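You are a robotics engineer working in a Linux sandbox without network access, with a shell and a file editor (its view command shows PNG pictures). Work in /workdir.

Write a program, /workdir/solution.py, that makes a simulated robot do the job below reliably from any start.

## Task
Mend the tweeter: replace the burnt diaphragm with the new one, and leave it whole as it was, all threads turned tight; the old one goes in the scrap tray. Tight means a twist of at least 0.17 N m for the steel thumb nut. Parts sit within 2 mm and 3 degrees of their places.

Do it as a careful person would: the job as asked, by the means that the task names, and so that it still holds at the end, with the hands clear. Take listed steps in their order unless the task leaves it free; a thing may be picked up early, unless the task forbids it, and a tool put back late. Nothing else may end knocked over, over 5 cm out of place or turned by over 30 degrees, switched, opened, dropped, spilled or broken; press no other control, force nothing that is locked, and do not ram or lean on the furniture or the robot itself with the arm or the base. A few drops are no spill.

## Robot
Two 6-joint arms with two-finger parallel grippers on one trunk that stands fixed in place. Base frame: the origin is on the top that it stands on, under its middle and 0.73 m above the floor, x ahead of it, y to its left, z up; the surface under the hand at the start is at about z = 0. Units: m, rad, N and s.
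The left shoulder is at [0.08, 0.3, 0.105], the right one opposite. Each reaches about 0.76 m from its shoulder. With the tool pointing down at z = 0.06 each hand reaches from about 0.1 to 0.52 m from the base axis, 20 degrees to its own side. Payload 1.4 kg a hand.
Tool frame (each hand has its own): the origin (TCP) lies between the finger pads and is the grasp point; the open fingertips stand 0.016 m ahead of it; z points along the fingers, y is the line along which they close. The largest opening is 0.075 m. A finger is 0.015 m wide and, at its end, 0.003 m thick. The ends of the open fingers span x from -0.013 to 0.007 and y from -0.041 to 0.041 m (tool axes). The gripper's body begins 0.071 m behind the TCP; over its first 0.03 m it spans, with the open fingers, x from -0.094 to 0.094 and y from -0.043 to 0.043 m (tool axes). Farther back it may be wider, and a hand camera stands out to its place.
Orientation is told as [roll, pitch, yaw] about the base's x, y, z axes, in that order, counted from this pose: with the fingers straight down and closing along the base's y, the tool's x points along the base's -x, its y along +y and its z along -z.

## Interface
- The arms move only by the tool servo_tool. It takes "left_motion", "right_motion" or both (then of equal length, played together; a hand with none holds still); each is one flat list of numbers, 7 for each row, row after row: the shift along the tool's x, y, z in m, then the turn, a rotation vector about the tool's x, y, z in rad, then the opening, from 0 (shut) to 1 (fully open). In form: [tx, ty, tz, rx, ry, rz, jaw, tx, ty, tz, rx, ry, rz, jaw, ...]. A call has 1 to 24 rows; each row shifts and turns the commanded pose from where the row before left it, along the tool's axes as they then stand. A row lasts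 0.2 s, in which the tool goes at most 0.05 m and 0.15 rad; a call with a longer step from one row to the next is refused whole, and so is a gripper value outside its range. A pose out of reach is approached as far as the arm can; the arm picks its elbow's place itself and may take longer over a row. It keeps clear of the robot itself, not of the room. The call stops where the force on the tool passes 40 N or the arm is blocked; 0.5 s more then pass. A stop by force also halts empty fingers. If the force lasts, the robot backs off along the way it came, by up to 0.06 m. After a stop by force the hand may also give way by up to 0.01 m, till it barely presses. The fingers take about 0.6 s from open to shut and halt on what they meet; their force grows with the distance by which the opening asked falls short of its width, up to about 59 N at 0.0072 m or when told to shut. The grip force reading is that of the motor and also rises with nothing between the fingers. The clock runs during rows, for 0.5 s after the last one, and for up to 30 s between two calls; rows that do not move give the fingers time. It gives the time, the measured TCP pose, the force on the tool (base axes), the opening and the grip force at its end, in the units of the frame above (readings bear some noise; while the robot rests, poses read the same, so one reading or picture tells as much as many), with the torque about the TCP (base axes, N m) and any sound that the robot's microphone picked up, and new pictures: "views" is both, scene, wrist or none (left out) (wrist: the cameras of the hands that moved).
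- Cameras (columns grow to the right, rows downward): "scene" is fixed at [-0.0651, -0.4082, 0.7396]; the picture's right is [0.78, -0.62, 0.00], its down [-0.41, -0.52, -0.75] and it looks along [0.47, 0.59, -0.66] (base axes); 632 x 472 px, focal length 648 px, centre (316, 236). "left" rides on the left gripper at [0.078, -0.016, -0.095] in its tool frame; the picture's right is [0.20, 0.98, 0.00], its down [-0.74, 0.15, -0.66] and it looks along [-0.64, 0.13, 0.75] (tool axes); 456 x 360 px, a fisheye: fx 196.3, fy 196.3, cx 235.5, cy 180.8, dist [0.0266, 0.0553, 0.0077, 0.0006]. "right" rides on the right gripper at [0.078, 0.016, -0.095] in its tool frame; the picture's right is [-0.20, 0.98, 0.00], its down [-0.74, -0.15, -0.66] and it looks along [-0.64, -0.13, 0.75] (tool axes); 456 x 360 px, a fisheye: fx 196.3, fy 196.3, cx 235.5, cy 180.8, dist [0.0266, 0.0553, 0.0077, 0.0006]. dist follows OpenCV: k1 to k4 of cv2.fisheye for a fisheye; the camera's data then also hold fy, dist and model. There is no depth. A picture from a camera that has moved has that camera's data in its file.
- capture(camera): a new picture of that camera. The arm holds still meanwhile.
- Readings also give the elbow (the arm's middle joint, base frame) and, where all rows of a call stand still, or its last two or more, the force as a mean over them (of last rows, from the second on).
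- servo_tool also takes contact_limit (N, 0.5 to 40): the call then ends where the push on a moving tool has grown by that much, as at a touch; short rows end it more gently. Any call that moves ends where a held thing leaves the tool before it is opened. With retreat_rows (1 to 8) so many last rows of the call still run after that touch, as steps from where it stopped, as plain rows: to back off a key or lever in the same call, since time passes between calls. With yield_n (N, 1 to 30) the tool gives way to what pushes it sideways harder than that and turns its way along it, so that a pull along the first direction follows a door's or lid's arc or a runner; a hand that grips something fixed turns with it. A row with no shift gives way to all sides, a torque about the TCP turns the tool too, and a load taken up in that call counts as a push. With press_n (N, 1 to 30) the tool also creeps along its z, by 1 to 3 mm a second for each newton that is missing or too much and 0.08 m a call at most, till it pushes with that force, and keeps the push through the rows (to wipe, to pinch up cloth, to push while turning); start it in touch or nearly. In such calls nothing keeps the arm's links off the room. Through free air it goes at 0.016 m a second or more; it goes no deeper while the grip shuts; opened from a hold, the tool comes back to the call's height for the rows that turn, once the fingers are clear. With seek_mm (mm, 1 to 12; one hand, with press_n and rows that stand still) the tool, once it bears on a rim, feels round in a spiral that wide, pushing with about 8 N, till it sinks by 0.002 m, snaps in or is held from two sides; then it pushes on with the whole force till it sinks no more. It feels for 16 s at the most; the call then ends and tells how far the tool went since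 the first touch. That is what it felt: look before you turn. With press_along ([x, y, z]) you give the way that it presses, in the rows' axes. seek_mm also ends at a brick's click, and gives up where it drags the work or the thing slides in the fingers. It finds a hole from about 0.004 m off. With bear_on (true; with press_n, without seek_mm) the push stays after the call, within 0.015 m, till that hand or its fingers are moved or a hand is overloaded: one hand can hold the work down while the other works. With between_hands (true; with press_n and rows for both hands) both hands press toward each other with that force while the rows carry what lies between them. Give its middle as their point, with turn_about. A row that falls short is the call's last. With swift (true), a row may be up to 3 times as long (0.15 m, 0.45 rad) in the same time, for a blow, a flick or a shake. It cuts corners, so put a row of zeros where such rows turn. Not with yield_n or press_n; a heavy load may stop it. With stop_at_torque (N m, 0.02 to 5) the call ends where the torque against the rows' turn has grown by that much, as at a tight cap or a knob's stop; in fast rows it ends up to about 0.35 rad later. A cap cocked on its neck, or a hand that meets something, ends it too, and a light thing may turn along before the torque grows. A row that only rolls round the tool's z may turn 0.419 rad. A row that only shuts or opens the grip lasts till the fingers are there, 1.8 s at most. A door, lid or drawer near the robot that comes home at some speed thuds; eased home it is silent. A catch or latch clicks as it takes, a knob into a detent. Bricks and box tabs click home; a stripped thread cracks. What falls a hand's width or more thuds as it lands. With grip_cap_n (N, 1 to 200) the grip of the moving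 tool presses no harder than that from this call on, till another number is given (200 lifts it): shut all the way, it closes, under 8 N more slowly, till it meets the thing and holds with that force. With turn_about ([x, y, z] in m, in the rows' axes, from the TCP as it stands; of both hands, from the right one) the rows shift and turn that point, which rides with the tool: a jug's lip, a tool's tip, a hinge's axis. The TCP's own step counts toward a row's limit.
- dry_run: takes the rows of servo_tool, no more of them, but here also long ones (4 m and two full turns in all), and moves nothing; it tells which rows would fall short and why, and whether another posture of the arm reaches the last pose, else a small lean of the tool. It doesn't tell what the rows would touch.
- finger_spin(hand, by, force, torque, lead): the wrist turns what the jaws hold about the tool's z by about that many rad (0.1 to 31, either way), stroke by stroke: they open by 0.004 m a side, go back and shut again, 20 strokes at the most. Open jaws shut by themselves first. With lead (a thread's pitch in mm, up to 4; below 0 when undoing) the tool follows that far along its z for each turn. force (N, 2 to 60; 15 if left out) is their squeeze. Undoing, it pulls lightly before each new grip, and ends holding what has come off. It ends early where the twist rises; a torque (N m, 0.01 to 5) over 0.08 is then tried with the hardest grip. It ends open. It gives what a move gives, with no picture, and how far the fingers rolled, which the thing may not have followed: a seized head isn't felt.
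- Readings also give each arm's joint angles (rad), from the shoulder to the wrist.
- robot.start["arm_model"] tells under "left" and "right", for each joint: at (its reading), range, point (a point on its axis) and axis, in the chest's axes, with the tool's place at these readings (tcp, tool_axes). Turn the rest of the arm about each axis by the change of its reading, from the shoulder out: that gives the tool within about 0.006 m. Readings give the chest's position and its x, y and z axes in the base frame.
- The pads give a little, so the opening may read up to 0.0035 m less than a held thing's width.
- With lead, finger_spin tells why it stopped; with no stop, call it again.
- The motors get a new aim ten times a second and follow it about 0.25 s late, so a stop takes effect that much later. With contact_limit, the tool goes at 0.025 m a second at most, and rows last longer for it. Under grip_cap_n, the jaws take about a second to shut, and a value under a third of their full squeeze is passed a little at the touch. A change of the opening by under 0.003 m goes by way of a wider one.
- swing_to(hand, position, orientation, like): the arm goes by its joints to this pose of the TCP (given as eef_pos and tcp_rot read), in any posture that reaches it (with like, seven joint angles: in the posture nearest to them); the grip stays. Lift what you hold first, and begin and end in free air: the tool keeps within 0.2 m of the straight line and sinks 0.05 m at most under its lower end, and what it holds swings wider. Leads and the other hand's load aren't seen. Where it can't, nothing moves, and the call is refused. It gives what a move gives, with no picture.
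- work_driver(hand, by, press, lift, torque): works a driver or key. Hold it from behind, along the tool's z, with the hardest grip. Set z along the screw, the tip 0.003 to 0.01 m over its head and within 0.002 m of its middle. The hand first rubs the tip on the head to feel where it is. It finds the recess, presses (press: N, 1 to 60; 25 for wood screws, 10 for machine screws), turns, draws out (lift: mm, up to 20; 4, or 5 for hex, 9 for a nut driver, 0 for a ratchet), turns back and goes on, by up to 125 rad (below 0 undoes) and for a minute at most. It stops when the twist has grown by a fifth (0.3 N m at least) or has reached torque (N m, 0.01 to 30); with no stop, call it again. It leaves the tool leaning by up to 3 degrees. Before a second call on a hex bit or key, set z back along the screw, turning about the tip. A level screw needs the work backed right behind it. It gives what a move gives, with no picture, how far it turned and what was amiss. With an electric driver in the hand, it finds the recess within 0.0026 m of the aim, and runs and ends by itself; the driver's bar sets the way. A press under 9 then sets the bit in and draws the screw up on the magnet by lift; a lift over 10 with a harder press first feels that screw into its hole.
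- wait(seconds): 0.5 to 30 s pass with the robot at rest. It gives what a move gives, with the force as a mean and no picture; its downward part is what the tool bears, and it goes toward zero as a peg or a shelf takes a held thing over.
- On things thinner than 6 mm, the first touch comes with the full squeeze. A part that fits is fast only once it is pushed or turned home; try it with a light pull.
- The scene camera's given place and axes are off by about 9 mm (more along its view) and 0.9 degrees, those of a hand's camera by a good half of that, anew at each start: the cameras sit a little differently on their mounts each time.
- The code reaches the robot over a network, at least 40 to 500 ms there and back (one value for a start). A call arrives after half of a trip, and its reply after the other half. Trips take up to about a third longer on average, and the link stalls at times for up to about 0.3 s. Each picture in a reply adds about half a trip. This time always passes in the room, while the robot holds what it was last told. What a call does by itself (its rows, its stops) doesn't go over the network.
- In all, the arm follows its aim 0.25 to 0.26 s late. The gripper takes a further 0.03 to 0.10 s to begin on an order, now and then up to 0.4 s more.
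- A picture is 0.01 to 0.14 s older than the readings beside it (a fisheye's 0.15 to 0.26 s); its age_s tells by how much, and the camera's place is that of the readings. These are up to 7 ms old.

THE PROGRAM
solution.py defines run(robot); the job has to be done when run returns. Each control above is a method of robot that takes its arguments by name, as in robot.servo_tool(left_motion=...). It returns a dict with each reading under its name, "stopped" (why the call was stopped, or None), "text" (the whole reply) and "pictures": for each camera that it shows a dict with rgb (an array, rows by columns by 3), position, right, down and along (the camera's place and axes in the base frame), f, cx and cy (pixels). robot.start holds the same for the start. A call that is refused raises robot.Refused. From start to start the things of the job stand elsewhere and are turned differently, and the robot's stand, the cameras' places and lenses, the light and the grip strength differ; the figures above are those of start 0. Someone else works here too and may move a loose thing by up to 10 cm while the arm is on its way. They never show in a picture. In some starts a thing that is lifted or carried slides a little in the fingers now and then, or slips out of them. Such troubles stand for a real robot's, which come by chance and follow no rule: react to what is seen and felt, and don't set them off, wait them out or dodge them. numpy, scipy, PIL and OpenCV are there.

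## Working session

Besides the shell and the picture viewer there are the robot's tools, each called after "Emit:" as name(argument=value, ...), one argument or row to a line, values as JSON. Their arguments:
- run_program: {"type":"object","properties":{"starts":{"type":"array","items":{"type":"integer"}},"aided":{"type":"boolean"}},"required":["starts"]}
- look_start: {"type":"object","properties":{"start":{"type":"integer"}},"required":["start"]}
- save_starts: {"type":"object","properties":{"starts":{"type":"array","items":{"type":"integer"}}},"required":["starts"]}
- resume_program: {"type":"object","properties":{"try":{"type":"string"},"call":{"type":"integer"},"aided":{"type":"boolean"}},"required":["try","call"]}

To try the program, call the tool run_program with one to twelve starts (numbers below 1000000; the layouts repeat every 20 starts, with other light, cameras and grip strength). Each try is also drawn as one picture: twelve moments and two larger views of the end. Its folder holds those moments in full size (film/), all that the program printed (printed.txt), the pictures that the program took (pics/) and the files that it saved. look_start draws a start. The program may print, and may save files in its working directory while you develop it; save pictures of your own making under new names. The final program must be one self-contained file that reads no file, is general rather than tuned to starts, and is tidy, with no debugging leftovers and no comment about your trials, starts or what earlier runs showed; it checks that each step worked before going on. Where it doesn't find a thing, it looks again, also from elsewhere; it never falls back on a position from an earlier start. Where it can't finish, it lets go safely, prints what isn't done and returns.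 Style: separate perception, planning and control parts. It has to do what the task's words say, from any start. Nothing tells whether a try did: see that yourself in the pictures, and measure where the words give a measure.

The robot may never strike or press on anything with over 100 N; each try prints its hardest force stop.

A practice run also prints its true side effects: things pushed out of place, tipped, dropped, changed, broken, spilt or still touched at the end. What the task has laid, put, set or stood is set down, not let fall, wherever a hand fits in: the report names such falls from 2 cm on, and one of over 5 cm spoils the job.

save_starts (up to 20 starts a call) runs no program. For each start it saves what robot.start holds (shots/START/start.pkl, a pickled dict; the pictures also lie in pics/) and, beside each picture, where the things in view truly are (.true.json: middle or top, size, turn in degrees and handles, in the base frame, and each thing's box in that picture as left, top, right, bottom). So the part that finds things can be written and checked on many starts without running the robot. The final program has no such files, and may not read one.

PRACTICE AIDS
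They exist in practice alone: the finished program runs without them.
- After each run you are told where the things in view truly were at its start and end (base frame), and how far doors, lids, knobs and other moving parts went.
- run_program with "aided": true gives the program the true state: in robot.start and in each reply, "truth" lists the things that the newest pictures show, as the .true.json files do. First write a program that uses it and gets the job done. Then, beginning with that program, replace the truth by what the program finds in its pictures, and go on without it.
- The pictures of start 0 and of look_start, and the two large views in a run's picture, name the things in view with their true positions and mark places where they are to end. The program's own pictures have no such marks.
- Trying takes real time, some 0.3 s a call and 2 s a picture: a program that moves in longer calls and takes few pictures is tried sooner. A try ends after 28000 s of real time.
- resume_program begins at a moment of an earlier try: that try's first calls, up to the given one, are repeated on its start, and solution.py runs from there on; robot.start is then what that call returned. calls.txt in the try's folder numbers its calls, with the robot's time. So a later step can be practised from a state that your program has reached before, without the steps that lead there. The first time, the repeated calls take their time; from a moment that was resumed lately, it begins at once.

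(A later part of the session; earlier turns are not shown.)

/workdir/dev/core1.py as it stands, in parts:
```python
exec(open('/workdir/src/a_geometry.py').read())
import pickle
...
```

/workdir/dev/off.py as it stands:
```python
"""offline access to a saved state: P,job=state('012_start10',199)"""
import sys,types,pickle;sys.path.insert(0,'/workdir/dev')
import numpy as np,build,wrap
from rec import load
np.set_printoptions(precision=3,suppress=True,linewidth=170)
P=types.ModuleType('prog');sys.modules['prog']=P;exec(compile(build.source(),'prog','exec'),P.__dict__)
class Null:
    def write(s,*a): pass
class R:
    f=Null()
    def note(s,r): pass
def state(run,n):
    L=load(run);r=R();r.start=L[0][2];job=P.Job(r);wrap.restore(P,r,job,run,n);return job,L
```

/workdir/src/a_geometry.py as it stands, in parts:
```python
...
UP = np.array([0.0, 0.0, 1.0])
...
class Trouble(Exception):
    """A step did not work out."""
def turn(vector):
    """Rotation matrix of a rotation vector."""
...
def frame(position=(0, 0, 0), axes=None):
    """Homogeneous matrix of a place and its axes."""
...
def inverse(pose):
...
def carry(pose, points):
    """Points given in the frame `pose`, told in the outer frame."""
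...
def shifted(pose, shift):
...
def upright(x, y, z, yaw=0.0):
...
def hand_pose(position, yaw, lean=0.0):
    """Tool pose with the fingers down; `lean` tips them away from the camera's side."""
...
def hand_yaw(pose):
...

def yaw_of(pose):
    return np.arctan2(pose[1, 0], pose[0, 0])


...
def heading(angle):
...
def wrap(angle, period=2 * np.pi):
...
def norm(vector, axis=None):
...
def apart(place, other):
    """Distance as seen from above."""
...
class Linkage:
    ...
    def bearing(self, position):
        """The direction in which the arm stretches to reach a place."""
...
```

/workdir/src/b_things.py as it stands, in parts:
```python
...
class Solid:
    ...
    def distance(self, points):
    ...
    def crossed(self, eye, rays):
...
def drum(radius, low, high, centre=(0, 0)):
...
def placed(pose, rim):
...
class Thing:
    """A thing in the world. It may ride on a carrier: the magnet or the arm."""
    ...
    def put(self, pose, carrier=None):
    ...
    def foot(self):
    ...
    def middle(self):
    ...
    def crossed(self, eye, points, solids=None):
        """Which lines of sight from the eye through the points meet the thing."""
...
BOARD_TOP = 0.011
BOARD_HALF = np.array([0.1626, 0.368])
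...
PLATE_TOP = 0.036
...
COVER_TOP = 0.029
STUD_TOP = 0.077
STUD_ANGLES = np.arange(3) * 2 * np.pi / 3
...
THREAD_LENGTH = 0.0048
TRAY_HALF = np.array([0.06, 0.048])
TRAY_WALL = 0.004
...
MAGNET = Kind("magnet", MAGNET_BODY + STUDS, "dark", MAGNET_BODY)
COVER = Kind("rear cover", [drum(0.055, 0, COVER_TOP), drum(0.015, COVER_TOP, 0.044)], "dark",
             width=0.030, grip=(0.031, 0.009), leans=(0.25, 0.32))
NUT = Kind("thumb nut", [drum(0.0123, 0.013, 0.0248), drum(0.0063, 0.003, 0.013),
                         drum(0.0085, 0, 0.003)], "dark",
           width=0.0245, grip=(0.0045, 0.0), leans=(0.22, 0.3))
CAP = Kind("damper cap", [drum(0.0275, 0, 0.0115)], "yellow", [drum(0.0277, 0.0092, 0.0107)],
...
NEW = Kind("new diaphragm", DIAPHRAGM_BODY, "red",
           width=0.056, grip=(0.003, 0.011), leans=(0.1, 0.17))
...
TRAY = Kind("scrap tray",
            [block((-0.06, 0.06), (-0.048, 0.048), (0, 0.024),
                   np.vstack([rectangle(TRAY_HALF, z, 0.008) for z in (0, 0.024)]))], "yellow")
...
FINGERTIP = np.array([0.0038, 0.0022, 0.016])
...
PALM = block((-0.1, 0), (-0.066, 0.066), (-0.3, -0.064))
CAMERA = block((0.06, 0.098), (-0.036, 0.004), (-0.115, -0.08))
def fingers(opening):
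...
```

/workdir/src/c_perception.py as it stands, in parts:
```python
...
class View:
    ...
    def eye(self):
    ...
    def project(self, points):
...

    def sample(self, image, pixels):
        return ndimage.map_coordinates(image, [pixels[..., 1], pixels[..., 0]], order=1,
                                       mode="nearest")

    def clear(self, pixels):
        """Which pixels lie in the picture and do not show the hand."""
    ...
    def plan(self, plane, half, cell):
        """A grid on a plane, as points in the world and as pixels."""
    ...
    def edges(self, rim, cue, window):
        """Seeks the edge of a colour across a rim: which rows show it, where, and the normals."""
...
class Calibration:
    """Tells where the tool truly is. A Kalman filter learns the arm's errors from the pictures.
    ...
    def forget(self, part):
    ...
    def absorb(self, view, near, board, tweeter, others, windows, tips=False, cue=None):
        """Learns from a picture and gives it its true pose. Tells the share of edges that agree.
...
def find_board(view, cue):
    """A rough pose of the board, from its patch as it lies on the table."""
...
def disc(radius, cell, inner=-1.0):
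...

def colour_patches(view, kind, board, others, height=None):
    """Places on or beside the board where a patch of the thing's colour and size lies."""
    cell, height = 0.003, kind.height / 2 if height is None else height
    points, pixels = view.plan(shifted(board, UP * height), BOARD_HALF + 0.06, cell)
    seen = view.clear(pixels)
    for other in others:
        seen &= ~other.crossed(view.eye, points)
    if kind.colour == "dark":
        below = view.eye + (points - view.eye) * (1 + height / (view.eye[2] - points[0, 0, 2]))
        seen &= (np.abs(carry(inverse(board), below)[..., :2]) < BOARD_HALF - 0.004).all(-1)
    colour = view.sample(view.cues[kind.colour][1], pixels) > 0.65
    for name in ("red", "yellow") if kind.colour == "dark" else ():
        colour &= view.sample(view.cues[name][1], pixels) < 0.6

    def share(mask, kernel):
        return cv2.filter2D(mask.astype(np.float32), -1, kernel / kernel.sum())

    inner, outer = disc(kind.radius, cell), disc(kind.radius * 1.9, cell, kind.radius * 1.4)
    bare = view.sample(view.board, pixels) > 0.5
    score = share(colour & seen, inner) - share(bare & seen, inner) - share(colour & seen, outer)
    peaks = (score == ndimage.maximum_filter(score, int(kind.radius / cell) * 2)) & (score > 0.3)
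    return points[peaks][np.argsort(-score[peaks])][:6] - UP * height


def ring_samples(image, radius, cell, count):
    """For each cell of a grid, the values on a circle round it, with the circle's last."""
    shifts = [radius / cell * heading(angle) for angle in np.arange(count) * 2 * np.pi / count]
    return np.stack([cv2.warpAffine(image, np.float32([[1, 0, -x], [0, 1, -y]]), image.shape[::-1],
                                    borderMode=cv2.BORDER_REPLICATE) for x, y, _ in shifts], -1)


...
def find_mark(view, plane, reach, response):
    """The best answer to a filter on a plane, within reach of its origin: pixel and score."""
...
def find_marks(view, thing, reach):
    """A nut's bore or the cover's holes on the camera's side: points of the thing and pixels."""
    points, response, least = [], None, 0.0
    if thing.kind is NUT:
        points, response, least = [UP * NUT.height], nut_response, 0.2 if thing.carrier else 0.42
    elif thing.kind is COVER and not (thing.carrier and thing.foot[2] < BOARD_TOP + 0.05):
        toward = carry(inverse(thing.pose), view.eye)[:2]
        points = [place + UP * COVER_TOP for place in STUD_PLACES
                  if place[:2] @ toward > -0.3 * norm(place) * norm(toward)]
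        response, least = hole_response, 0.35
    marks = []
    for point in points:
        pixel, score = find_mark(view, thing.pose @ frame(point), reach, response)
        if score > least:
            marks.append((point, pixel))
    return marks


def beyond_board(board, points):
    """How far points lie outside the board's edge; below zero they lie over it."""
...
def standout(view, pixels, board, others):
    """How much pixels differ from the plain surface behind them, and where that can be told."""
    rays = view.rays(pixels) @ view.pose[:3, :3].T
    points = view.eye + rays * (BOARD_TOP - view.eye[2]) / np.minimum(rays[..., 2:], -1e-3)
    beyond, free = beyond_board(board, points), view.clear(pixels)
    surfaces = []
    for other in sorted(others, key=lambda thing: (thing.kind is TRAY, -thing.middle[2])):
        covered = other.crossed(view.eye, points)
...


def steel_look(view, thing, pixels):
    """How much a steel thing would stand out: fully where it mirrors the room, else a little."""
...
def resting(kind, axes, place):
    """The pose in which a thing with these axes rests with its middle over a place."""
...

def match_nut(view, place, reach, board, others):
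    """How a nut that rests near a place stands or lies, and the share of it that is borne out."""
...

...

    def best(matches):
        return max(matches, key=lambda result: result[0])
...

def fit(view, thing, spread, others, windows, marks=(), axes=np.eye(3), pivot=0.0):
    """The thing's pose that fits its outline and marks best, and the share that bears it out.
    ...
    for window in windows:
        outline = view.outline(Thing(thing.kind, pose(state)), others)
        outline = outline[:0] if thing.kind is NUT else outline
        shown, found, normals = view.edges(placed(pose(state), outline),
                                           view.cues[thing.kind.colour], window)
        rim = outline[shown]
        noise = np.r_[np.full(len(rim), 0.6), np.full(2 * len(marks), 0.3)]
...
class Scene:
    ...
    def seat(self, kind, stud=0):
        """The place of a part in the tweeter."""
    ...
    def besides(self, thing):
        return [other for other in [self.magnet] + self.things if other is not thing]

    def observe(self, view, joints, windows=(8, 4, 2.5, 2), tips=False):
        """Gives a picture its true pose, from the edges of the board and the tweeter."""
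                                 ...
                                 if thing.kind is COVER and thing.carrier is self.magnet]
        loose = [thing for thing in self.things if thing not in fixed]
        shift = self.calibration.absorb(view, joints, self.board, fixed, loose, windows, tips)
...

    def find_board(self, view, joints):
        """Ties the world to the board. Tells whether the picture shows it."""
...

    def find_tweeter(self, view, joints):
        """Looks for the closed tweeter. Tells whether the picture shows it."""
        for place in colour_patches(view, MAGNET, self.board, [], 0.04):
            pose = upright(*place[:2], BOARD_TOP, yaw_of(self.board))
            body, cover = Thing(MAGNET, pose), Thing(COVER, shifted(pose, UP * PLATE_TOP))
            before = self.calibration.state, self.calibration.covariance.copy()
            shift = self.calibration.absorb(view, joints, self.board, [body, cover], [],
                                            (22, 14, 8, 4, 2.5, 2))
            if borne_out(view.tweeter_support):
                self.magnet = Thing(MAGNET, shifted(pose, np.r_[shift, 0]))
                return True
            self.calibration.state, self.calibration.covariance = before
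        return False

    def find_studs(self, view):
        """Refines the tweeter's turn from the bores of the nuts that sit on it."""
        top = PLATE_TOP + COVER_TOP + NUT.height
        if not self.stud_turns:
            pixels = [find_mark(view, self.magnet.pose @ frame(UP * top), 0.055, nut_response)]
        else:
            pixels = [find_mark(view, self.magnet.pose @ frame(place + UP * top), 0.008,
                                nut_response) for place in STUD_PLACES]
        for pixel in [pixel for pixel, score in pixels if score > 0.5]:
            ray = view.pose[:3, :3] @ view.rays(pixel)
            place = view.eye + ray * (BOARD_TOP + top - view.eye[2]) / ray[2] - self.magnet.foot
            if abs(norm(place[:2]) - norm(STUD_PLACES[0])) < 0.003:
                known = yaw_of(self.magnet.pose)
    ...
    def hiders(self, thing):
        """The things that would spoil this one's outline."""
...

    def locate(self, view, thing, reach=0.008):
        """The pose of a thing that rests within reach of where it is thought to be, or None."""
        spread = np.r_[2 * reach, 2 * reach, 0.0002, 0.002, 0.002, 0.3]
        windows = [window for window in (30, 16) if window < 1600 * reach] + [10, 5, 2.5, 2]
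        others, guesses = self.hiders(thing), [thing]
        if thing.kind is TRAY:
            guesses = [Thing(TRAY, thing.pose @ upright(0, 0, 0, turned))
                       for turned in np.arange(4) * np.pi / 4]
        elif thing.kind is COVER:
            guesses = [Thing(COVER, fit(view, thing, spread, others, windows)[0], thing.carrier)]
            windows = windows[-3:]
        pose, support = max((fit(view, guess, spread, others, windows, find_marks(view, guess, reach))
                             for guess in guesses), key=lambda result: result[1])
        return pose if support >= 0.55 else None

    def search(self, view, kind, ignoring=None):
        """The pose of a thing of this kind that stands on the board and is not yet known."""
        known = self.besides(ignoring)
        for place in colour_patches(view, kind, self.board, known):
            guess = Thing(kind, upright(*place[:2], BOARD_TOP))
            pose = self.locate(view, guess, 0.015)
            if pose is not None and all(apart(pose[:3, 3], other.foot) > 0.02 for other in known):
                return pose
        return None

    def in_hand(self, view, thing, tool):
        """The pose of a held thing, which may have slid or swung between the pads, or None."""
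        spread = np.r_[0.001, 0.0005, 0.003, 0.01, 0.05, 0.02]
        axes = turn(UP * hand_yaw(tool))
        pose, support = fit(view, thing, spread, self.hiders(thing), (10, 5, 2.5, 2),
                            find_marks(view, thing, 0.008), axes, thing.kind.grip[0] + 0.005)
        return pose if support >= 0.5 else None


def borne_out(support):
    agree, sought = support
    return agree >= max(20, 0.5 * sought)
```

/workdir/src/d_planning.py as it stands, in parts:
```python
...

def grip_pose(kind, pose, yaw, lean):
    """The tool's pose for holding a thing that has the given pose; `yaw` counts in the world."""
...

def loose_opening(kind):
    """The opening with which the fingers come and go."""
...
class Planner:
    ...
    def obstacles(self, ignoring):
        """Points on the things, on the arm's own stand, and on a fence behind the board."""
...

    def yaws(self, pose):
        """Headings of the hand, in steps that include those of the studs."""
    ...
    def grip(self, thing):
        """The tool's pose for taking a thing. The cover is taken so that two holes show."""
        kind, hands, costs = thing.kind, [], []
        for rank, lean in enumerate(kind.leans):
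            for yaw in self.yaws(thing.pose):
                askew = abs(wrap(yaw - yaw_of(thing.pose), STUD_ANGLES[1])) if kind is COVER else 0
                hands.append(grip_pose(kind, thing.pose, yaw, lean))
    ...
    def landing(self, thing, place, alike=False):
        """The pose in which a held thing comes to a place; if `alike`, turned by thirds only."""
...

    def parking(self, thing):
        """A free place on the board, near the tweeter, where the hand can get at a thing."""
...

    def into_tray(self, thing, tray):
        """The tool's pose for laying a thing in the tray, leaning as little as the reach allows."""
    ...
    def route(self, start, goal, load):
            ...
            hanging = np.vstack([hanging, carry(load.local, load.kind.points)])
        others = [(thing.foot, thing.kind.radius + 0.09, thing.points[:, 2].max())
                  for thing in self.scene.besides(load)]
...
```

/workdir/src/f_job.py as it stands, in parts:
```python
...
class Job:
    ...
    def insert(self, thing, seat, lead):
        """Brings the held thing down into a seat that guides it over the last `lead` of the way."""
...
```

```bash
cd /workdir && python3 - <<'E'
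def sub(f,a,b):
    s=open(f).read();assert s.count(a)==1,(f,a,s.count(a));open(f,'w').write(s.replace(a,b))
def cut(f,a,b,new):
    s=open(f).read();assert s.count(a)==1 and s.count(b)>=1,(f,a,b);i=s.index(a);j=s.index(b,i+1);open(f,'w').write(s[:i]+new+s[j:])
C='src/c_perception.py';D='src/d_planning.py';F='src/f_job.py';B='src/b_things.py'
sub(B,'STUD_TOP = 0.077','STUD_TOP = 0.0763')
sub(B,'leans=(0.22, 0.3))','leans=(0.22, 0.3, 0.1, 0.45, -0.1))')
sub(B,'''drum(0.0085, 0, 0.003)], "dark",''','''drum(0.0085, 0, 0.003)], "steel",''')
sub('src/a_geometry.py','''def yaw_of(pose):''','''def hand_lean(pose):
    return np.arctan2(pose[:3, 2] @ heading(hand_yaw(pose)), -pose[2, 2])


def yaw_of(pose):''')
cut(C,'def colour_patches','def ring_samples','''def colour_patches(view, kind, board, others, level=BOARD_TOP):
    """Places at a level where a thing of this colour and size seems to stand, the likeliest first."""
    cell, height = 0.003, kind.height / 2
    points, pixels = view.plan(shifted(board, UP * (level + height - BOARD_TOP)), BOARD_HALF + 0.09,
                               cell)
    if kind is NUT:
        colour, seen = standout(view, pixels, board, others)
        bare, colour, seen = colour < 0.3, colour > 0.5, seen > 0
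    else:
        seen = view.clear(pixels)
        for other in others:
            seen &= ~other.crossed(view.eye, points)
        bare = view.sample(view.board, pixels) > 0.5
        colour = view.sample(view.cues[kind.colour][1], pixels) > 0.65
    if kind.colour == "dark":
        seen &= beyond_board(board, view.on_level(pixels, BOARD_TOP)) < -0.004
        for name in ("red", "yellow"):
            colour &= view.sample(view.cues[name][1], pixels) < 0.6

    def share(mask, kernel):
        return cv2.filter2D((mask & seen).astype(np.float32), -1, kernel / kernel.sum())

    inner, outer = disc(kind.radius, cell), disc(kind.radius * 1.9, cell, kind.radius * 1.4)
    score = share(colour, inner) - share(bare, inner) - share(colour, outer)
    peaks = (score == ndimage.maximum_filter(score, int(kind.radius / cell) * 2)) & (score > 0.3)
    return points[peaks][np.argsort(-score[peaks])][:6] - UP * height


''')
sub(C,'''    def sample(self, image, pixels):''','''    def on_level(self, pixels, level):
        """The points at this height that the pixels show."""
        rays = self.rays(pixels) @ self.pose[:3, :3].T
        return self.eye + rays * (level - self.eye[2]) / np.minimum(rays[..., 2:], -1e-3)

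    def sample(self, image, pixels):''')
sub(C,'''    rays = view.rays(pixels) @ view.pose[:3, :3].T
    points = view.eye + rays * (BOARD_TOP - view.eye[2]) / np.minimum(rays[..., 2:], -1e-3)
''','''    points = view.on_level(pixels, BOARD_TOP)
''')
cut(C,'def match_nut','def fit(view','''def match_nut(view, nut, reach, board, others):
    """How a nut that rests near its place stands or lies, and the share of it that is borne out.

    Where the picture leaves it open, the nut is taken to rest as it was thought to.
    """
    place = np.r_[nut.middle[:2], nut.points[:, 2].min()]
    scale = view.focal / norm(nut.middle - view.eye)
    size, margin = int(0.021 * scale), int(reach * scale) + 1
    steps = np.arange(-size - margin, size + margin + 1)
    pixels = np.stack(np.meshgrid(steps, steps), -1) + view.project(nut.middle)
    seen, known = standout(view, pixels, board, others)

    def match(tilt, yaw):
        guess = Thing(NUT, resting(NUT, turn(UP * yaw) @ turn((0, tilt, 0)), place))
        look = steel_look(view, guess, pixels[margin:-margin, margin:-margin])
        gain = (cv2.matchTemplate(2 * seen, look, cv2.TM_CCORR)
                - cv2.matchTemplate(known, look * look, cv2.TM_CCORR))
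        row, column = np.unravel_index(gain.argmax(), gain.shape)
        found = view.on_level(pixels[row + size, column + size], guess.middle[2])
        favour = 1.04 if abs(np.cos(tilt) - nut.pose[2, 2]) < 0.5 else 1.0
        return (gain.max() * favour, gain.max() / (look * look).sum(), yaw,
                shifted(guess.pose, found - guess.middle))

    def best(matches):
        return max(matches, key=lambda result: result[0])

    lying = best(match(np.pi / 2, yaw) for yaw in np.arange(12) * np.pi / 6)
    lying = best(match(np.pi / 2, lying[2] + turned) for turned in np.arange(-3, 4) * 0.08)
    own = np.arctan2(-nut.pose[0, 1], nut.pose[1, 1])
    _, share, _, pose = best([match(0.0, own), match(np.pi, own), lying])
    return pose, share


''')
sub(C,'''nut_response, 0.2 if thing.carrier else 0.42''','''nut_response, 0.2''')
sub(C,'''        outline = view.outline(Thing(thing.kind, pose(state)), others)
        outline = outline[:0] if thing.kind is NUT else outline
        shown, found, normals = view.edges(placed(pose(state), outline),
                                           view.cues[thing.kind.colour], window)
''','''        outline = view.outline(Thing(thing.kind, pose(state)), others)
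        outline = outline[:0] if thing.kind is NUT else outline
        shown, found, normals = view.edges(placed(pose(state), outline),
                                           view.cues.get(thing.kind.colour, view.cues["dark"]), window)
''')
cut(C,'    def find_tweeter','    def find_studs','''    def find_tweeter(self, view, joints):
        """Looks for the tweeter, which is closed at first. Tells whether the picture shows it."""
        closed = self.magnet is None or len(self.fixed()) > 1
        yaw = yaw_of(self.board if self.magnet is None else self.magnet.pose)
        loose = [thing for thing in self.things if thing.carrier is not self.magnet]
        for place in colour_patches(view, MAGNET, self.board, loose, BOARD_TOP if closed else -0.005):
            pose = upright(*place[:2], BOARD_TOP, yaw)
            body, cover = Thing(MAGNET, pose), Thing(COVER, shifted(pose, UP * PLATE_TOP))
            before = self.calibration.state, self.calibration.covariance.copy()
            self.calibration.forget(Calibration.TWEETER)
            shift = self.calibration.absorb(view, joints, self.board, [body, cover][:1 + closed],
                                            loose, (22, 14, 8, 4, 2.5, 2))
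            if borne_out(view.tweeter_support):
                self.magnet = self.magnet or body
                self.magnet.put(shifted(pose, np.r_[shift, 0]))
                self.magnet.lost = False
                return True
            self.calibration.state, self.calibration.covariance = before
        return False

''')
cut(C,'    def observe','    def find_board(self','''    def fixed(self):
        """The bodies that make the tweeter's outline."""
        return [self.magnet] + [thing for thing in self.things
                                if thing.kind is COVER and thing.carrier is self.magnet]

    def ground(self, place):
        """The height of the surface under a place."""
        for thing in self.things:
            local = np.abs(carry(inverse(thing.pose), place)[:2])
            if thing.kind is COVER and norm(local) < COVER.radius:
                return thing.foot[2] + COVER_TOP
            if thing.kind is TRAY and (local < TRAY_HALF).all():
                return BOARD_TOP + TRAY_WALL
        return BOARD_TOP if beyond_board(self.board, place) < 0 else 0.0

    def observe(self, view, joints, windows=(8, 4, 2.5, 2), tips=False):
        """Gives a picture its true pose, from the edges of the board and the tweeter."""
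        fixed = [] if self.magnet.lost else self.fixed()
        loose = [thing for thing in self.things if thing not in fixed]
        shift = self.calibration.absorb(view, joints, self.board, fixed, loose, windows, tips)
        self.magnet.put(shifted(self.magnet.pose, np.r_[shift, 0]))

''')
sub(C,'''            ray = view.pose[:3, :3] @ view.rays(pixel)
            place = view.eye + ray * (BOARD_TOP + top - view.eye[2]) / ray[2] - self.magnet.foot
''','''            place = view.on_level(pixel, BOARD_TOP + top) - self.magnet.foot
''')
cut(C,'    def locate','    def in_hand','''    def locate(self, view, thing, reach=0.008):
        """The pose of a thing that rests within reach of where it is thought to be, or None."""
        if thing.kind is NUT:
            pose, share = match_nut(view, thing, reach, self.board, self.besides(thing))
            if share < 0.5:
                return None
            nut = Thing(NUT, pose)
            return pose if nut.toppled else self.centre(view, nut, 0.004)
        spread = np.r_[2 * reach, 2 * reach, 0.0002, 0.002, 0.002, 0.3]
        windows = [window for window in (30, 16) if window < 1600 * reach] + [10, 5, 2.5, 2]
        others, guesses = self.hiders(thing), [thing]
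        if thing.kind is TRAY:
            guesses = [Thing(TRAY, thing.pose @ upright(0, 0, 0, turned))
                       for turned in np.arange(4) * np.pi / 4]
        elif thing.kind is COVER:
            guesses = [Thing(COVER, fit(view, thing, spread, others, windows)[0], thing.carrier)]
            windows = windows[-3:]
        pose, support = max((fit(view, guess, spread, others, windows, find_marks(view, guess, reach))
                             for guess in guesses), key=lambda result: result[1])
        return pose if support >= 0.55 else None

    def centre(self, view, nut, reach, least=0.2):
        """The pose of an upright nut of known height, from its bore, or None."""
        top = nut.pose @ frame(UP * NUT.height)
        pixel, score = find_mark(view, top, reach, nut_response)
        if score < least:
            return None
        return shifted(nut.pose, view.on_level(pixel, top[2, 3]) - top[:3, 3])

    def search(self, view, thing):
        """Looks for a thing wherever it may have come to rest. Tells whether it was found."""
        kind, known = thing.kind, self.besides(thing)
        if kind is NUT:
            for stud in range(3):
                nut = Thing(NUT, shifted(self.seat(NUT, stud), UP * THREAD_LENGTH / 2))
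                if (all(apart(nut.foot, other.foot) > 0.01 for other in known)
                        and self.centre(view, nut, 0.004, 0.45) is not None):
                    thing.put(shifted(nut.pose, UP * THREAD_LENGTH / 2), self.magnet)
                    return True
        levels = [BOARD_TOP] + [other.foot[2] + COVER_TOP for other in known
                                if kind is NUT and other.kind is COVER]
        for level in levels:
            for place in colour_patches(view, kind, self.board, known, level):
                ground = self.ground(place) if kind is NUT else level
                if abs(ground - level) > 0.015:
                    continue
                pose = self.locate(view, Thing(kind, upright(*place[:2], ground)), 0.015)
                if pose is not None and all(norm(Thing(kind, pose).middle - other.middle) > 0.018
                                            for other in known):
                    thing.put(pose)
                    return True
        return False

''')
sub(C,'''        known = self.besides(ignoring)''','') if False else None
sub(C,'''        return [other for other in [self.magnet] + self.things if other is not thing]''','''        return [other for other in [self.magnet] + self.things
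                if other is not thing and not other.lost]''')
sub(C,'''        loose = [thing for thing in self.things if thing not in fixed]''','''        loose = [thing for thing in self.besides(None) if thing not in fixed]''')

cut(D,'    def best','    def yaws','''    def best(self, choices, costs, opening, ignoring):
        """Of several choices, the one with the most room for hand and joints at the least cost.

        A choice is a tool pose, or several that all have to work; the first of them is given.
        """
        points, solids = self.obstacles(ignoring), fingers(opening) + [PALM, CAMERA]

        def ease(hand):
            higher = points[points[:, 2] > carry(hand, FINGERTIP * (1, 0, 1))[2] - 0.001]
            clearance = min(solid.distance(carry(inverse(hand), higher)).min() for solid in solids)
            swing = abs(self.yaw(hand) - self.linkage.bearing(hand[:3, 3]))
            return 100 * min(clearance, 0.012) - 0.1 * swing

        choices = [np.reshape(hands, (-1, 4, 4)) for hands in choices]
        scores = [min(map(ease, hands)) - cost for hands, cost in zip(choices, costs)]
        best, best_score = None, -np.inf
        for index in np.argsort(scores)[::-1]:
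            if scores[index] < best_score:
                break
            room = min(self.room(shifted(hand, UP * height))
                       for hand in choices[index] for height in (0, 0.03))
            score = scores[index] + 2 * min(room - 0.15, 0)
            if room > 0 and score > best_score:
                best, best_score = choices[index][0], score
        if best is None:
            raise Trouble("its place is out of reach")
        return best

''')
sub(D,'''        kind, hands, costs = thing.kind, [], []
        for rank''','''        kind, hands, costs = thing.kind, [], []
        if kind is NUT and thing.toppled:
            return self.tipping_grip(thing)
        for rank''')
cut(D,'    def parking','    def into_tray','''    def free_places(self, thing, step):
        """Places on the board within easy reach, and the room that a thing would have at each."""
        scene, kind = self.scene, thing.kind
        x, y = (np.arange(-half, half, step) for half in BOARD_HALF - kind.radius - 0.02)
        places = carry(scene.board, [(a, b, 0) for a in x for b in y])
        stretch = apart(places, self.linkage.points[0])
        places = places[(stretch > 0.2) & (stretch < 0.42)]
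        return places, np.min([apart(places, other.middle) - other.kind.radius - kind.radius
                               - (0.015 if other.kind in (NEW, MAGNET) else 0)
                               for other in scene.besides(thing)], axis=0)

    def parking(self, thing):
        """The pose in which a held thing is set down, near the tweeter and with room round it."""
        if thing.kind is NUT and abs(held_angle(thing)) > 0.7:
            return self.tipping_place(thing)
        places, room = self.free_places(thing, 0.01)
        cost = apart(places, self.scene.magnet.foot) + 10 * np.maximum(0.035 - room, 0)
        return self.landing(thing, upright(*places[cost.argmin()]))

    def tipping_grip(self, nut):
        """The tool's pose for taking a toppled nut, if possible leaning so that it can be turned up."""
        axis, hands, costs = nut.pose[:3, 2], [], []
        on_head = axis[2] < -0.7
        for yaw in self.yaws(nut.pose) if on_head else np.arctan2(axis[1], axis[0]) + (0, np.pi):
            for lean in TIPPING_LEAN + np.arange(9) * 0.15:
                useful = lean < TIPPING_LEAN + 0.2 and (on_head or heading(yaw) @ axis > 0)
                hands.append(head_grip_pose(nut.pose, yaw, lean))
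                costs.append(lean - TIPPING_LEAN if useful else 0.6 + 0.5 * abs(lean - 0.2))
        return self.best(hands, costs, loose_opening(NUT), nut)

    def tipping_place(self, nut):
        """The pose in which a toppled nut is put down: turned up by a quarter where the grip allows
        it, and placed so that the next grip will allow it."""
        angle = held_angle(nut)
        for tilt, most in ((0, 0.8), (np.pi / 2, 0.65), (-np.pi / 2, 0.65), (np.pi, 0.65)):
            lean = np.clip(wrap(angle - tilt), TIPPING_LEAN, most)
            if abs(wrap(angle - tilt - lean)) < 0.4:
                break
        places, room = self.free_places(nut, 0.035)
        choices, costs = [], []
        for place in places[room > min(0.035, room.max() - 0.01)]:
            for turned in (1.45, -1.45, 1.7, -1.7) if tilt else (0, 0.6, -0.6, 1.2, -1.2):
                yaw = self.linkage.bearing(place) + turned
                hand = hand_pose(place, yaw + np.pi * (tilt < 0), lean)
                pose = resting(NUT, (hand @ nut.local)[:3, :3], place)
                following = head_grip_pose(pose, yaw, TIPPING_LEAN if tilt else NUT.leans[0])
                choices.append([pose @ inverse(nut.local), following])
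                costs.append(apart(place, nut.foot))
        return self.best(choices, costs, loose_opening(NUT), nut) @ nut.local

''')
sub(D,'''def loose_opening''','''def head_grip_pose(nut_pose, yaw, lean):
    """The tool's pose for holding a nut by its head with the very fingertips."""
    return hand_pose(carry(nut_pose, UP * 0.0175), yaw, lean) @ frame((0.001, 0, -0.009))


def held_angle(thing):
    """The lean of the hand at which the thing it holds would be upright."""
    return np.arctan2(-thing.local[0, 2], -thing.local[2, 2])


def loose_opening''')
sub(D,'''def grip_pose''','''TIPPING_LEAN = -0.7


def grip_pose''')
sub(D,'''        others = [(thing.foot, thing.kind.radius + 0.09, thing.points[:, 2].max())''','''        sweep = 0.09 + 0.07 * max(abs(hand_lean(start)), abs(hand_lean(goal))) ** 2
        others = [(thing.foot, thing.kind.radius + sweep, thing.points[:, 2].max())''')
E
python3 - <<'E'
import sys; sys.path.insert(0,'/workdir/dev')
from off import *
for lean in (0.22,-0.7):
  for tilt in (0,np.pi/2,-np.pi/2,np.pi):
    class A: pose=P.hand_pose((0,0,0),0.4,lean)
    t=P.Thing(P.NUT,P.frame((0,0,0),P.turn(P.UP*0.4)@P.turn((0,tilt,0))),A);print(lean,round(tilt,2),round(P.held_angle(t),2),round(P.hand_lean(A.pose),2),end=' | ')
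E
```

```text
0.22 0 0.22 0.22 | 0.22 1.57 1.79 0.22 | 0.22 -1.57 -1.35 0.22 | 0.22 3.14 -2.92 0.22 | -0.7 0 -0.7 -0.7 | -0.7 1.57 0.87 -0.7 | -0.7 -1.57 -2.27 -0.7 | -0.7 3.14 2.44 -0.7 | 
```

```bash
cd /workdir && wc -l src/*.py dev/*.py && cat src/a_*.py
```

```text
   159 src/a_geometry.py
   164 src/b_things.py
   668 src/c_perception.py
   228 src/d_planning.py
   105 src/e_control.py
   362 src/f_job.py
    32 dev/base.py
     3 dev/build.py
   146 dev/core1.py
    24 dev/crop.py
    65 dev/ctl1.py
    93 dev/ctl2.py
    68 dev/exp008.py
    40 dev/exp011.py
    64 dev/exp013.py
    32 dev/fake.py
     7 dev/fakex.py
    20 dev/jl.py
    34 dev/kin.py
    19 dev/lag.py
    17 dev/mont.py
    16 dev/moved.py
    14 dev/nutset.py
    31 dev/nuttest.py
    13 dev/off.py
    15 dev/pic.py
    17 dev/pics.py
  1472 dev/prog.py
    37 dev/rec.py
    23 dev/replay.py
     9 dev/sq.py
    51 dev/study1.py
    36 dev/study2.py
    37 dev/study3.py
    29 dev/study4.py
    16 dev/study5.py
    15 dev/sv.py
    16 dev/t1.py
    57 dev/t2.py
    30 dev/t3.py
    30 dev/t4.py
     5 dev/tq.py
    17 dev/viewset.py
    74 dev/vis0.py
    83 dev/wrap.py
  4493 total
import cv2
import numpy as np
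from scipy import ndimage
from scipy.spatial import ConvexHull
from scipy.spatial.transform import Rotation

UP = np.array([0.0, 0.0, 1.0])
TOOL_DOWN = np.diag([-1.0, 1.0, -1.0])


class Trouble(Exception):
    """A step did not work out."""


def turn(vector):
    """Rotation matrix of a rotation vector."""
    return cv2.Rodrigues(np.asarray(vector, float))[0]


def turn_vector(matrix):
    """Rotation vector of a rotation matrix."""
    return Rotation.from_matrix(matrix).as_rotvec()


def frame(position=(0, 0, 0), axes=None):
    """Homogeneous matrix of a place and its axes."""
    result = np.eye(4)
    result[:3, 3] = position
    if axes is not None:
        u, _, v = np.linalg.svd(axes)
        result[:3, :3] = u @ v
    return result


def inverse(pose):
    result = np.eye(4)
    result[:3, :3] = pose[:3, :3].T
    result[:3, 3] = -pose[:3, :3].T @ pose[:3, 3]
    return result


def carry(pose, points):
    """Points given in the frame `pose`, told in the outer frame."""
    return np.asarray(points) @ pose[:3, :3].T + pose[:3, 3]


def shifted(pose, shift):
    result = pose.copy()
    result[:3, 3] += shift
    return result


def upright(x, y, z, yaw=0.0):
    return frame((x, y, z), turn(UP * yaw))


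def gap(target, pose):
    """Shift and rotation vector, in the outer frame, that lead from pose to target."""
    return np.r_[target[:3, 3] - pose[:3, 3], turn_vector(target[:3, :3] @ pose[:3, :3].T)]


def nudged(pose, step):
    """The pose after a step as `gap` tells it."""
    result = shifted(pose, step[:3])
    result[:3, :3] = turn(step[3:]) @ pose[:3, :3]
    return result


def hand_pose(position, yaw, lean=0.0):
    """Tool pose with the fingers down; `lean` tips them away from the camera's side."""
    return frame(position, turn(UP * yaw) @ turn((0, -lean, 0)) @ TOOL_DOWN)


def hand_yaw(pose):
    return np.arctan2(-pose[0, 1], pose[1, 1])


def hand_lean(pose):
    return np.arctan2(pose[:3, 2] @ heading(hand_yaw(pose)), -pose[2, 2])


def yaw_of(pose):
    return np.arctan2(pose[1, 0], pose[0, 0])


def between(start, end, pace, turn_pace):
    """Even steps from one pose to another, the latter included."""
    step = gap(end, start)
    count = int(np.ceil(max(norm(step[:3]) / pace, norm(step[3:]) / turn_pace, 1)))
    return [nudged(start, step * i / count) for i in range(1, count + 1)]


def heading(angle):
    return np.array([np.cos(angle), np.sin(angle), 0.0])


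def wrap(angle, period=2 * np.pi):
    return (angle + period / 2) % period - period / 2


def norm(vector, axis=None):
    return np.linalg.norm(vector, axis=axis)


def apart(place, other):
    """Distance as seen from above."""
    return norm(np.asarray(place)[..., :2] - np.asarray(other)[..., :2], -1)


class Linkage:
    """The arm's nominal kinematics, over its six real joints."""

    def __init__(self, start, side):
        model = start["arm_model"][side]
        chest = frame(start["chest position"], np.array(start["chest axes"]).T)
        self.used = [i for i, axis in enumerate(model["axis"]) if norm(axis) > 0.5]
        self.home = np.array(model["at"])[self.used]
        self.limits = np.array(model["range"])[self.used]
        self.limits[2, 0] = max(self.limits[2, 0], 0.5)  # A stretched elbow spoils the force reading.
        self.points = carry(chest, np.array(model["point"])[self.used])
        axes = np.array(model["axis"])[self.used] @ chest[:3, :3].T
        self.axes = axes / norm(axes, 1)[:, None]
        self.tool = chest @ frame(model["tcp"], np.array(model["tool_axes"]).T)

    def chain(self, joints):
        """Tool pose, and a point on and the direction of each joint's axis."""
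        pose, points, axes = np.eye(4), [], []
        for point, axis, angle in zip(self.points, self.axes, joints - self.home):
            points.append(carry(pose, point))
            axes.append(pose[:3, :3] @ axis)
            step = np.eye(4)
            step[:3, :3] = turn(axis * angle)
            step[:3, 3] = point - step[:3, :3] @ point
            pose = pose @ step
        return pose @ self.tool, np.array(points), np.array(axes)

    def solve(self, target, joints, low=-np.inf, high=np.inf):
        """Joint angles near `joints` that give the target pose, and how far they miss it.

        Where the bounds do not allow the pose, its turn gives way rather than its place.
        """
        joints, weights = np.clip(joints, low, high), np.repeat((1.0, 0.03), 3)
        for _ in range(40):
            pose, points, axes = self.chain(joints)
            error = gap(target, pose) * weights
            slopes = np.hstack([np.cross(axes, pose[:3, 3] - points), axes]) * weights
            free = np.ones(6, bool)
            for _ in range(3):
                used = slopes * free[:, None]
                step = np.linalg.solve(used @ used.T + 1e-7 * np.eye(6), used @ error)
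                free &= ~((joints <= low) & (step < 0) | (joints >= high) & (step > 0))
            if np.abs(step).max() < 1e-6:
                break
            joints = np.clip(joints + step * min(1.0, 0.3 / np.abs(step).max()), low, high)
        return joints, norm(error)

    def bearing(self, position):
        """The direction in which the arm stretches to reach a place."""
        return np.arctan2(position[1] - self.points[0][1], position[0] - self.points[0][0])
```

```bash
cd /workdir && cat src/b_*.py
```

```text
# ---------------------------------------------------------------------------------------------
# What is known of the things: sizes in metres, each from its foot
# ---------------------------------------------------------------------------------------------

class Solid:
    """A convex body. `rim` rows hold a point, its outward normal and the rim's direction."""

    def __init__(self, corners, rim=()):
        self.corners = np.asarray(corners, float)
        self.planes = np.unique(ConvexHull(self.corners).equations.round(9), axis=0)
        self.rim = np.reshape(rim, (-1, 9))

    def distance(self, points):
        return (points @ self.planes[:, :3].T + self.planes[:, 3]).max(axis=-1)

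    def meet(self, eye, rays):
        """After how many of their lengths rays from the eye enter the body, and its normal there."""
        slope = rays @ self.planes[:, :3].T
        slope = np.where(np.abs(slope) < 1e-12, 1e-12, slope)
        meeting = -(self.planes[:, :3] @ eye + self.planes[:, 3]) / slope
        entries = np.where(slope < 0, meeting, 0)
        entry, leaving = entries.max(-1), np.where(slope > 0, meeting, np.inf).min(-1)
        return np.where(entry < leaving, entry, np.inf), self.planes[entries.argmax(-1), :3]

    def crossed(self, eye, rays):
        return np.isfinite(self.meet(eye, rays)[0])


def circle(radius, z, centre=(0, 0)):
    count = max(16, int(radius * 1500))
    angles = np.arange(count) * 2 * np.pi / count
    outward = np.c_[np.cos(angles), np.sin(angles), np.zeros(count)]
    return np.hstack([np.r_[centre, z] + radius * outward, outward, np.cross(UP, outward)])


def rectangle(half, z, corner):
    rows = []
    for quarter in range(4):
        outward = heading(quarter * np.pi / 2)
        along = np.cross(UP, outward)
        reach = half[1 - quarter % 2] - corner
        rows += [np.r_[outward * half[quarter % 2] + along * step + UP * z, outward, along]
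                 for step in np.linspace(-reach, reach, int(reach / 0.004))]
    return np.array(rows)


def drum(radius, low, high, centre=(0, 0)):
    rim = np.vstack([circle(radius, low, centre), circle(radius, high, centre)])
    return Solid(rim[:, :3], rim)


def block(x_range, y_range, z_range, rim=()):
    return Solid([(x, y, z) for x in x_range for y in y_range for z in z_range], rim)


def placed(pose, rim):
    axes = pose[:3, :3].T
    return np.hstack([carry(pose, rim[:, :3]), rim[:, 3:6] @ axes, rim[:, 6:] @ axes])


class Kind:
    """A sort of thing: its bodies, those that show its colour, and how the fingers take it.

    `grip` holds the fingertips' height over its foot, and how far beyond the TCP its axis crosses
    the middle of the pads. `leans` lists the hand's leans that suit it, the best first.
    """

    def __init__(self, name, solids, colour, coloured=None, width=0.0, grip=None, leans=()):
        self.name, self.solids, self.colour, self.coloured = name, solids, colour, coloured or solids
        self.width, self.grip, self.leans = width, grip, leans
        self.outline = np.vstack([solid.rim for solid in self.coloured])
        self.points = np.vstack([solid.rim[:, :3] for solid in solids])
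        self.radius = norm(self.points[:, :2], 1).max()
        self.height = self.points[:, 2].max()


class Thing:
    """A thing in the world. It may ride on a carrier: the magnet or the arm."""

    def __init__(self, kind, pose, carrier=None):
        self.kind, self.lost = kind, False
        self.put(pose, carrier)

    def put(self, pose, carrier=None):
        self.carrier = carrier
        self.local = pose if carrier is None else inverse(carrier.pose) @ pose

    @property
    def pose(self):
        return self.local if self.carrier is None else self.carrier.pose @ self.local

    @property
    def foot(self):
        return self.pose[:3, 3]

    @property
    def points(self):
        return carry(self.pose, self.kind.points)

    @property
    def middle(self):
        return carry(self.pose, UP * self.kind.height / 2)

    @property
    def toppled(self):
        return self.pose[2, 2] < 0.7

    def crossed(self, eye, points, solids=None):
        """Which lines of sight from the eye through the points meet the thing."""
        back = inverse(self.pose)
        eye, points = carry(back, eye), carry(back, points)
        return np.any([solid.crossed(eye, points - eye) for solid in solids or self.kind.solids], 0)


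BOARD_TOP = 0.011
BOARD_HALF = np.array([0.1626, 0.368])
BOARD_CORNER = 0.04
BOARD_RIM = rectangle(BOARD_HALF, 0.0, BOARD_CORNER)

PLATE_TOP = 0.036
CAP_SEAT = 0.048
COVER_TOP = 0.029
STUD_TOP = 0.0763
STUD_ANGLES = np.arange(3) * 2 * np.pi / 3
STUD_PLACES = np.array([0.043 * heading(angle) for angle in STUD_ANGLES])
THREAD_PITCH = 0.0008
THREAD_LENGTH = 0.0048
TRAY_HALF = np.array([0.06, 0.048])
TRAY_WALL = 0.004
POLE_HEIGHT = 0.005

MAGNET_BODY = [drum(0.056, 0.006, 0.027), drum(0.053, 0.027, PLATE_TOP)]
STUDS = [drum(0.0026, PLATE_TOP, STUD_TOP, place[:2]) for place in STUD_PLACES]
MAGNET = Kind("magnet", MAGNET_BODY + STUDS, "dark", MAGNET_BODY)
COVER = Kind("rear cover", [drum(0.055, 0, COVER_TOP), drum(0.015, COVER_TOP, 0.044)], "dark",
             width=0.030, grip=(0.031, 0.009), leans=(0.25, 0.32))
NUT = Kind("thumb nut", [drum(0.0123, 0.013, 0.0248), drum(0.0063, 0.003, 0.013),
                         drum(0.0085, 0, 0.003)], "steel",
           width=0.0245, grip=(0.0045, 0.0), leans=(0.22, 0.3, 0.1, 0.45, -0.1))
CAP = Kind("damper cap", [drum(0.0275, 0, 0.0115)], "yellow", [drum(0.0277, 0.0092, 0.0107)],
           width=0.055, grip=(0.0028, 0.011), leans=(0.12, 0.2))
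DIAPHRAGM_BODY = [drum(0.028, 0.0003, 0.012), drum(0.021, 0.012, 0.018)]
NEW = Kind("new diaphragm", DIAPHRAGM_BODY, "red",
           width=0.056, grip=(0.003, 0.011), leans=(0.1, 0.17))
BURNT = Kind("burnt diaphragm", DIAPHRAGM_BODY, "dark",
             width=0.056, grip=(0.003, 0.011), leans=(0.15, 0.22))
TRAY = Kind("scrap tray",
            [block((-0.06, 0.06), (-0.048, 0.048), (0, 0.024),
                   np.vstack([rectangle(TRAY_HALF, z, 0.008) for z in (0, 0.024)]))], "yellow")

MAX_OPENING = 0.075
FINGERTIP = np.array([0.0038, 0.0022, 0.016])
FINGER = np.array([(0.006, -0.001, 0.018), (0.006, 0.005, 0.018), (-0.008, -0.001, 0.018),
                   (-0.008, 0.005, 0.018), (0.007, -0.001, -0.06), (0.005, 0.026, -0.052),
                   (-0.08, -0.001, -0.06), (-0.08, 0.026, -0.052), (0.005, 0.026, -0.075),
                   (0.005, -0.001, -0.075)])
PALM = block((-0.1, 0), (-0.066, 0.066), (-0.3, -0.064))
CAMERA = block((0.06, 0.098), (-0.036, 0.004), (-0.115, -0.08))


def fingers(opening):
    return [Solid((FINGER + (0, opening / 2, 0)) * (1, side, 1)) for side in (1, -1)]
```

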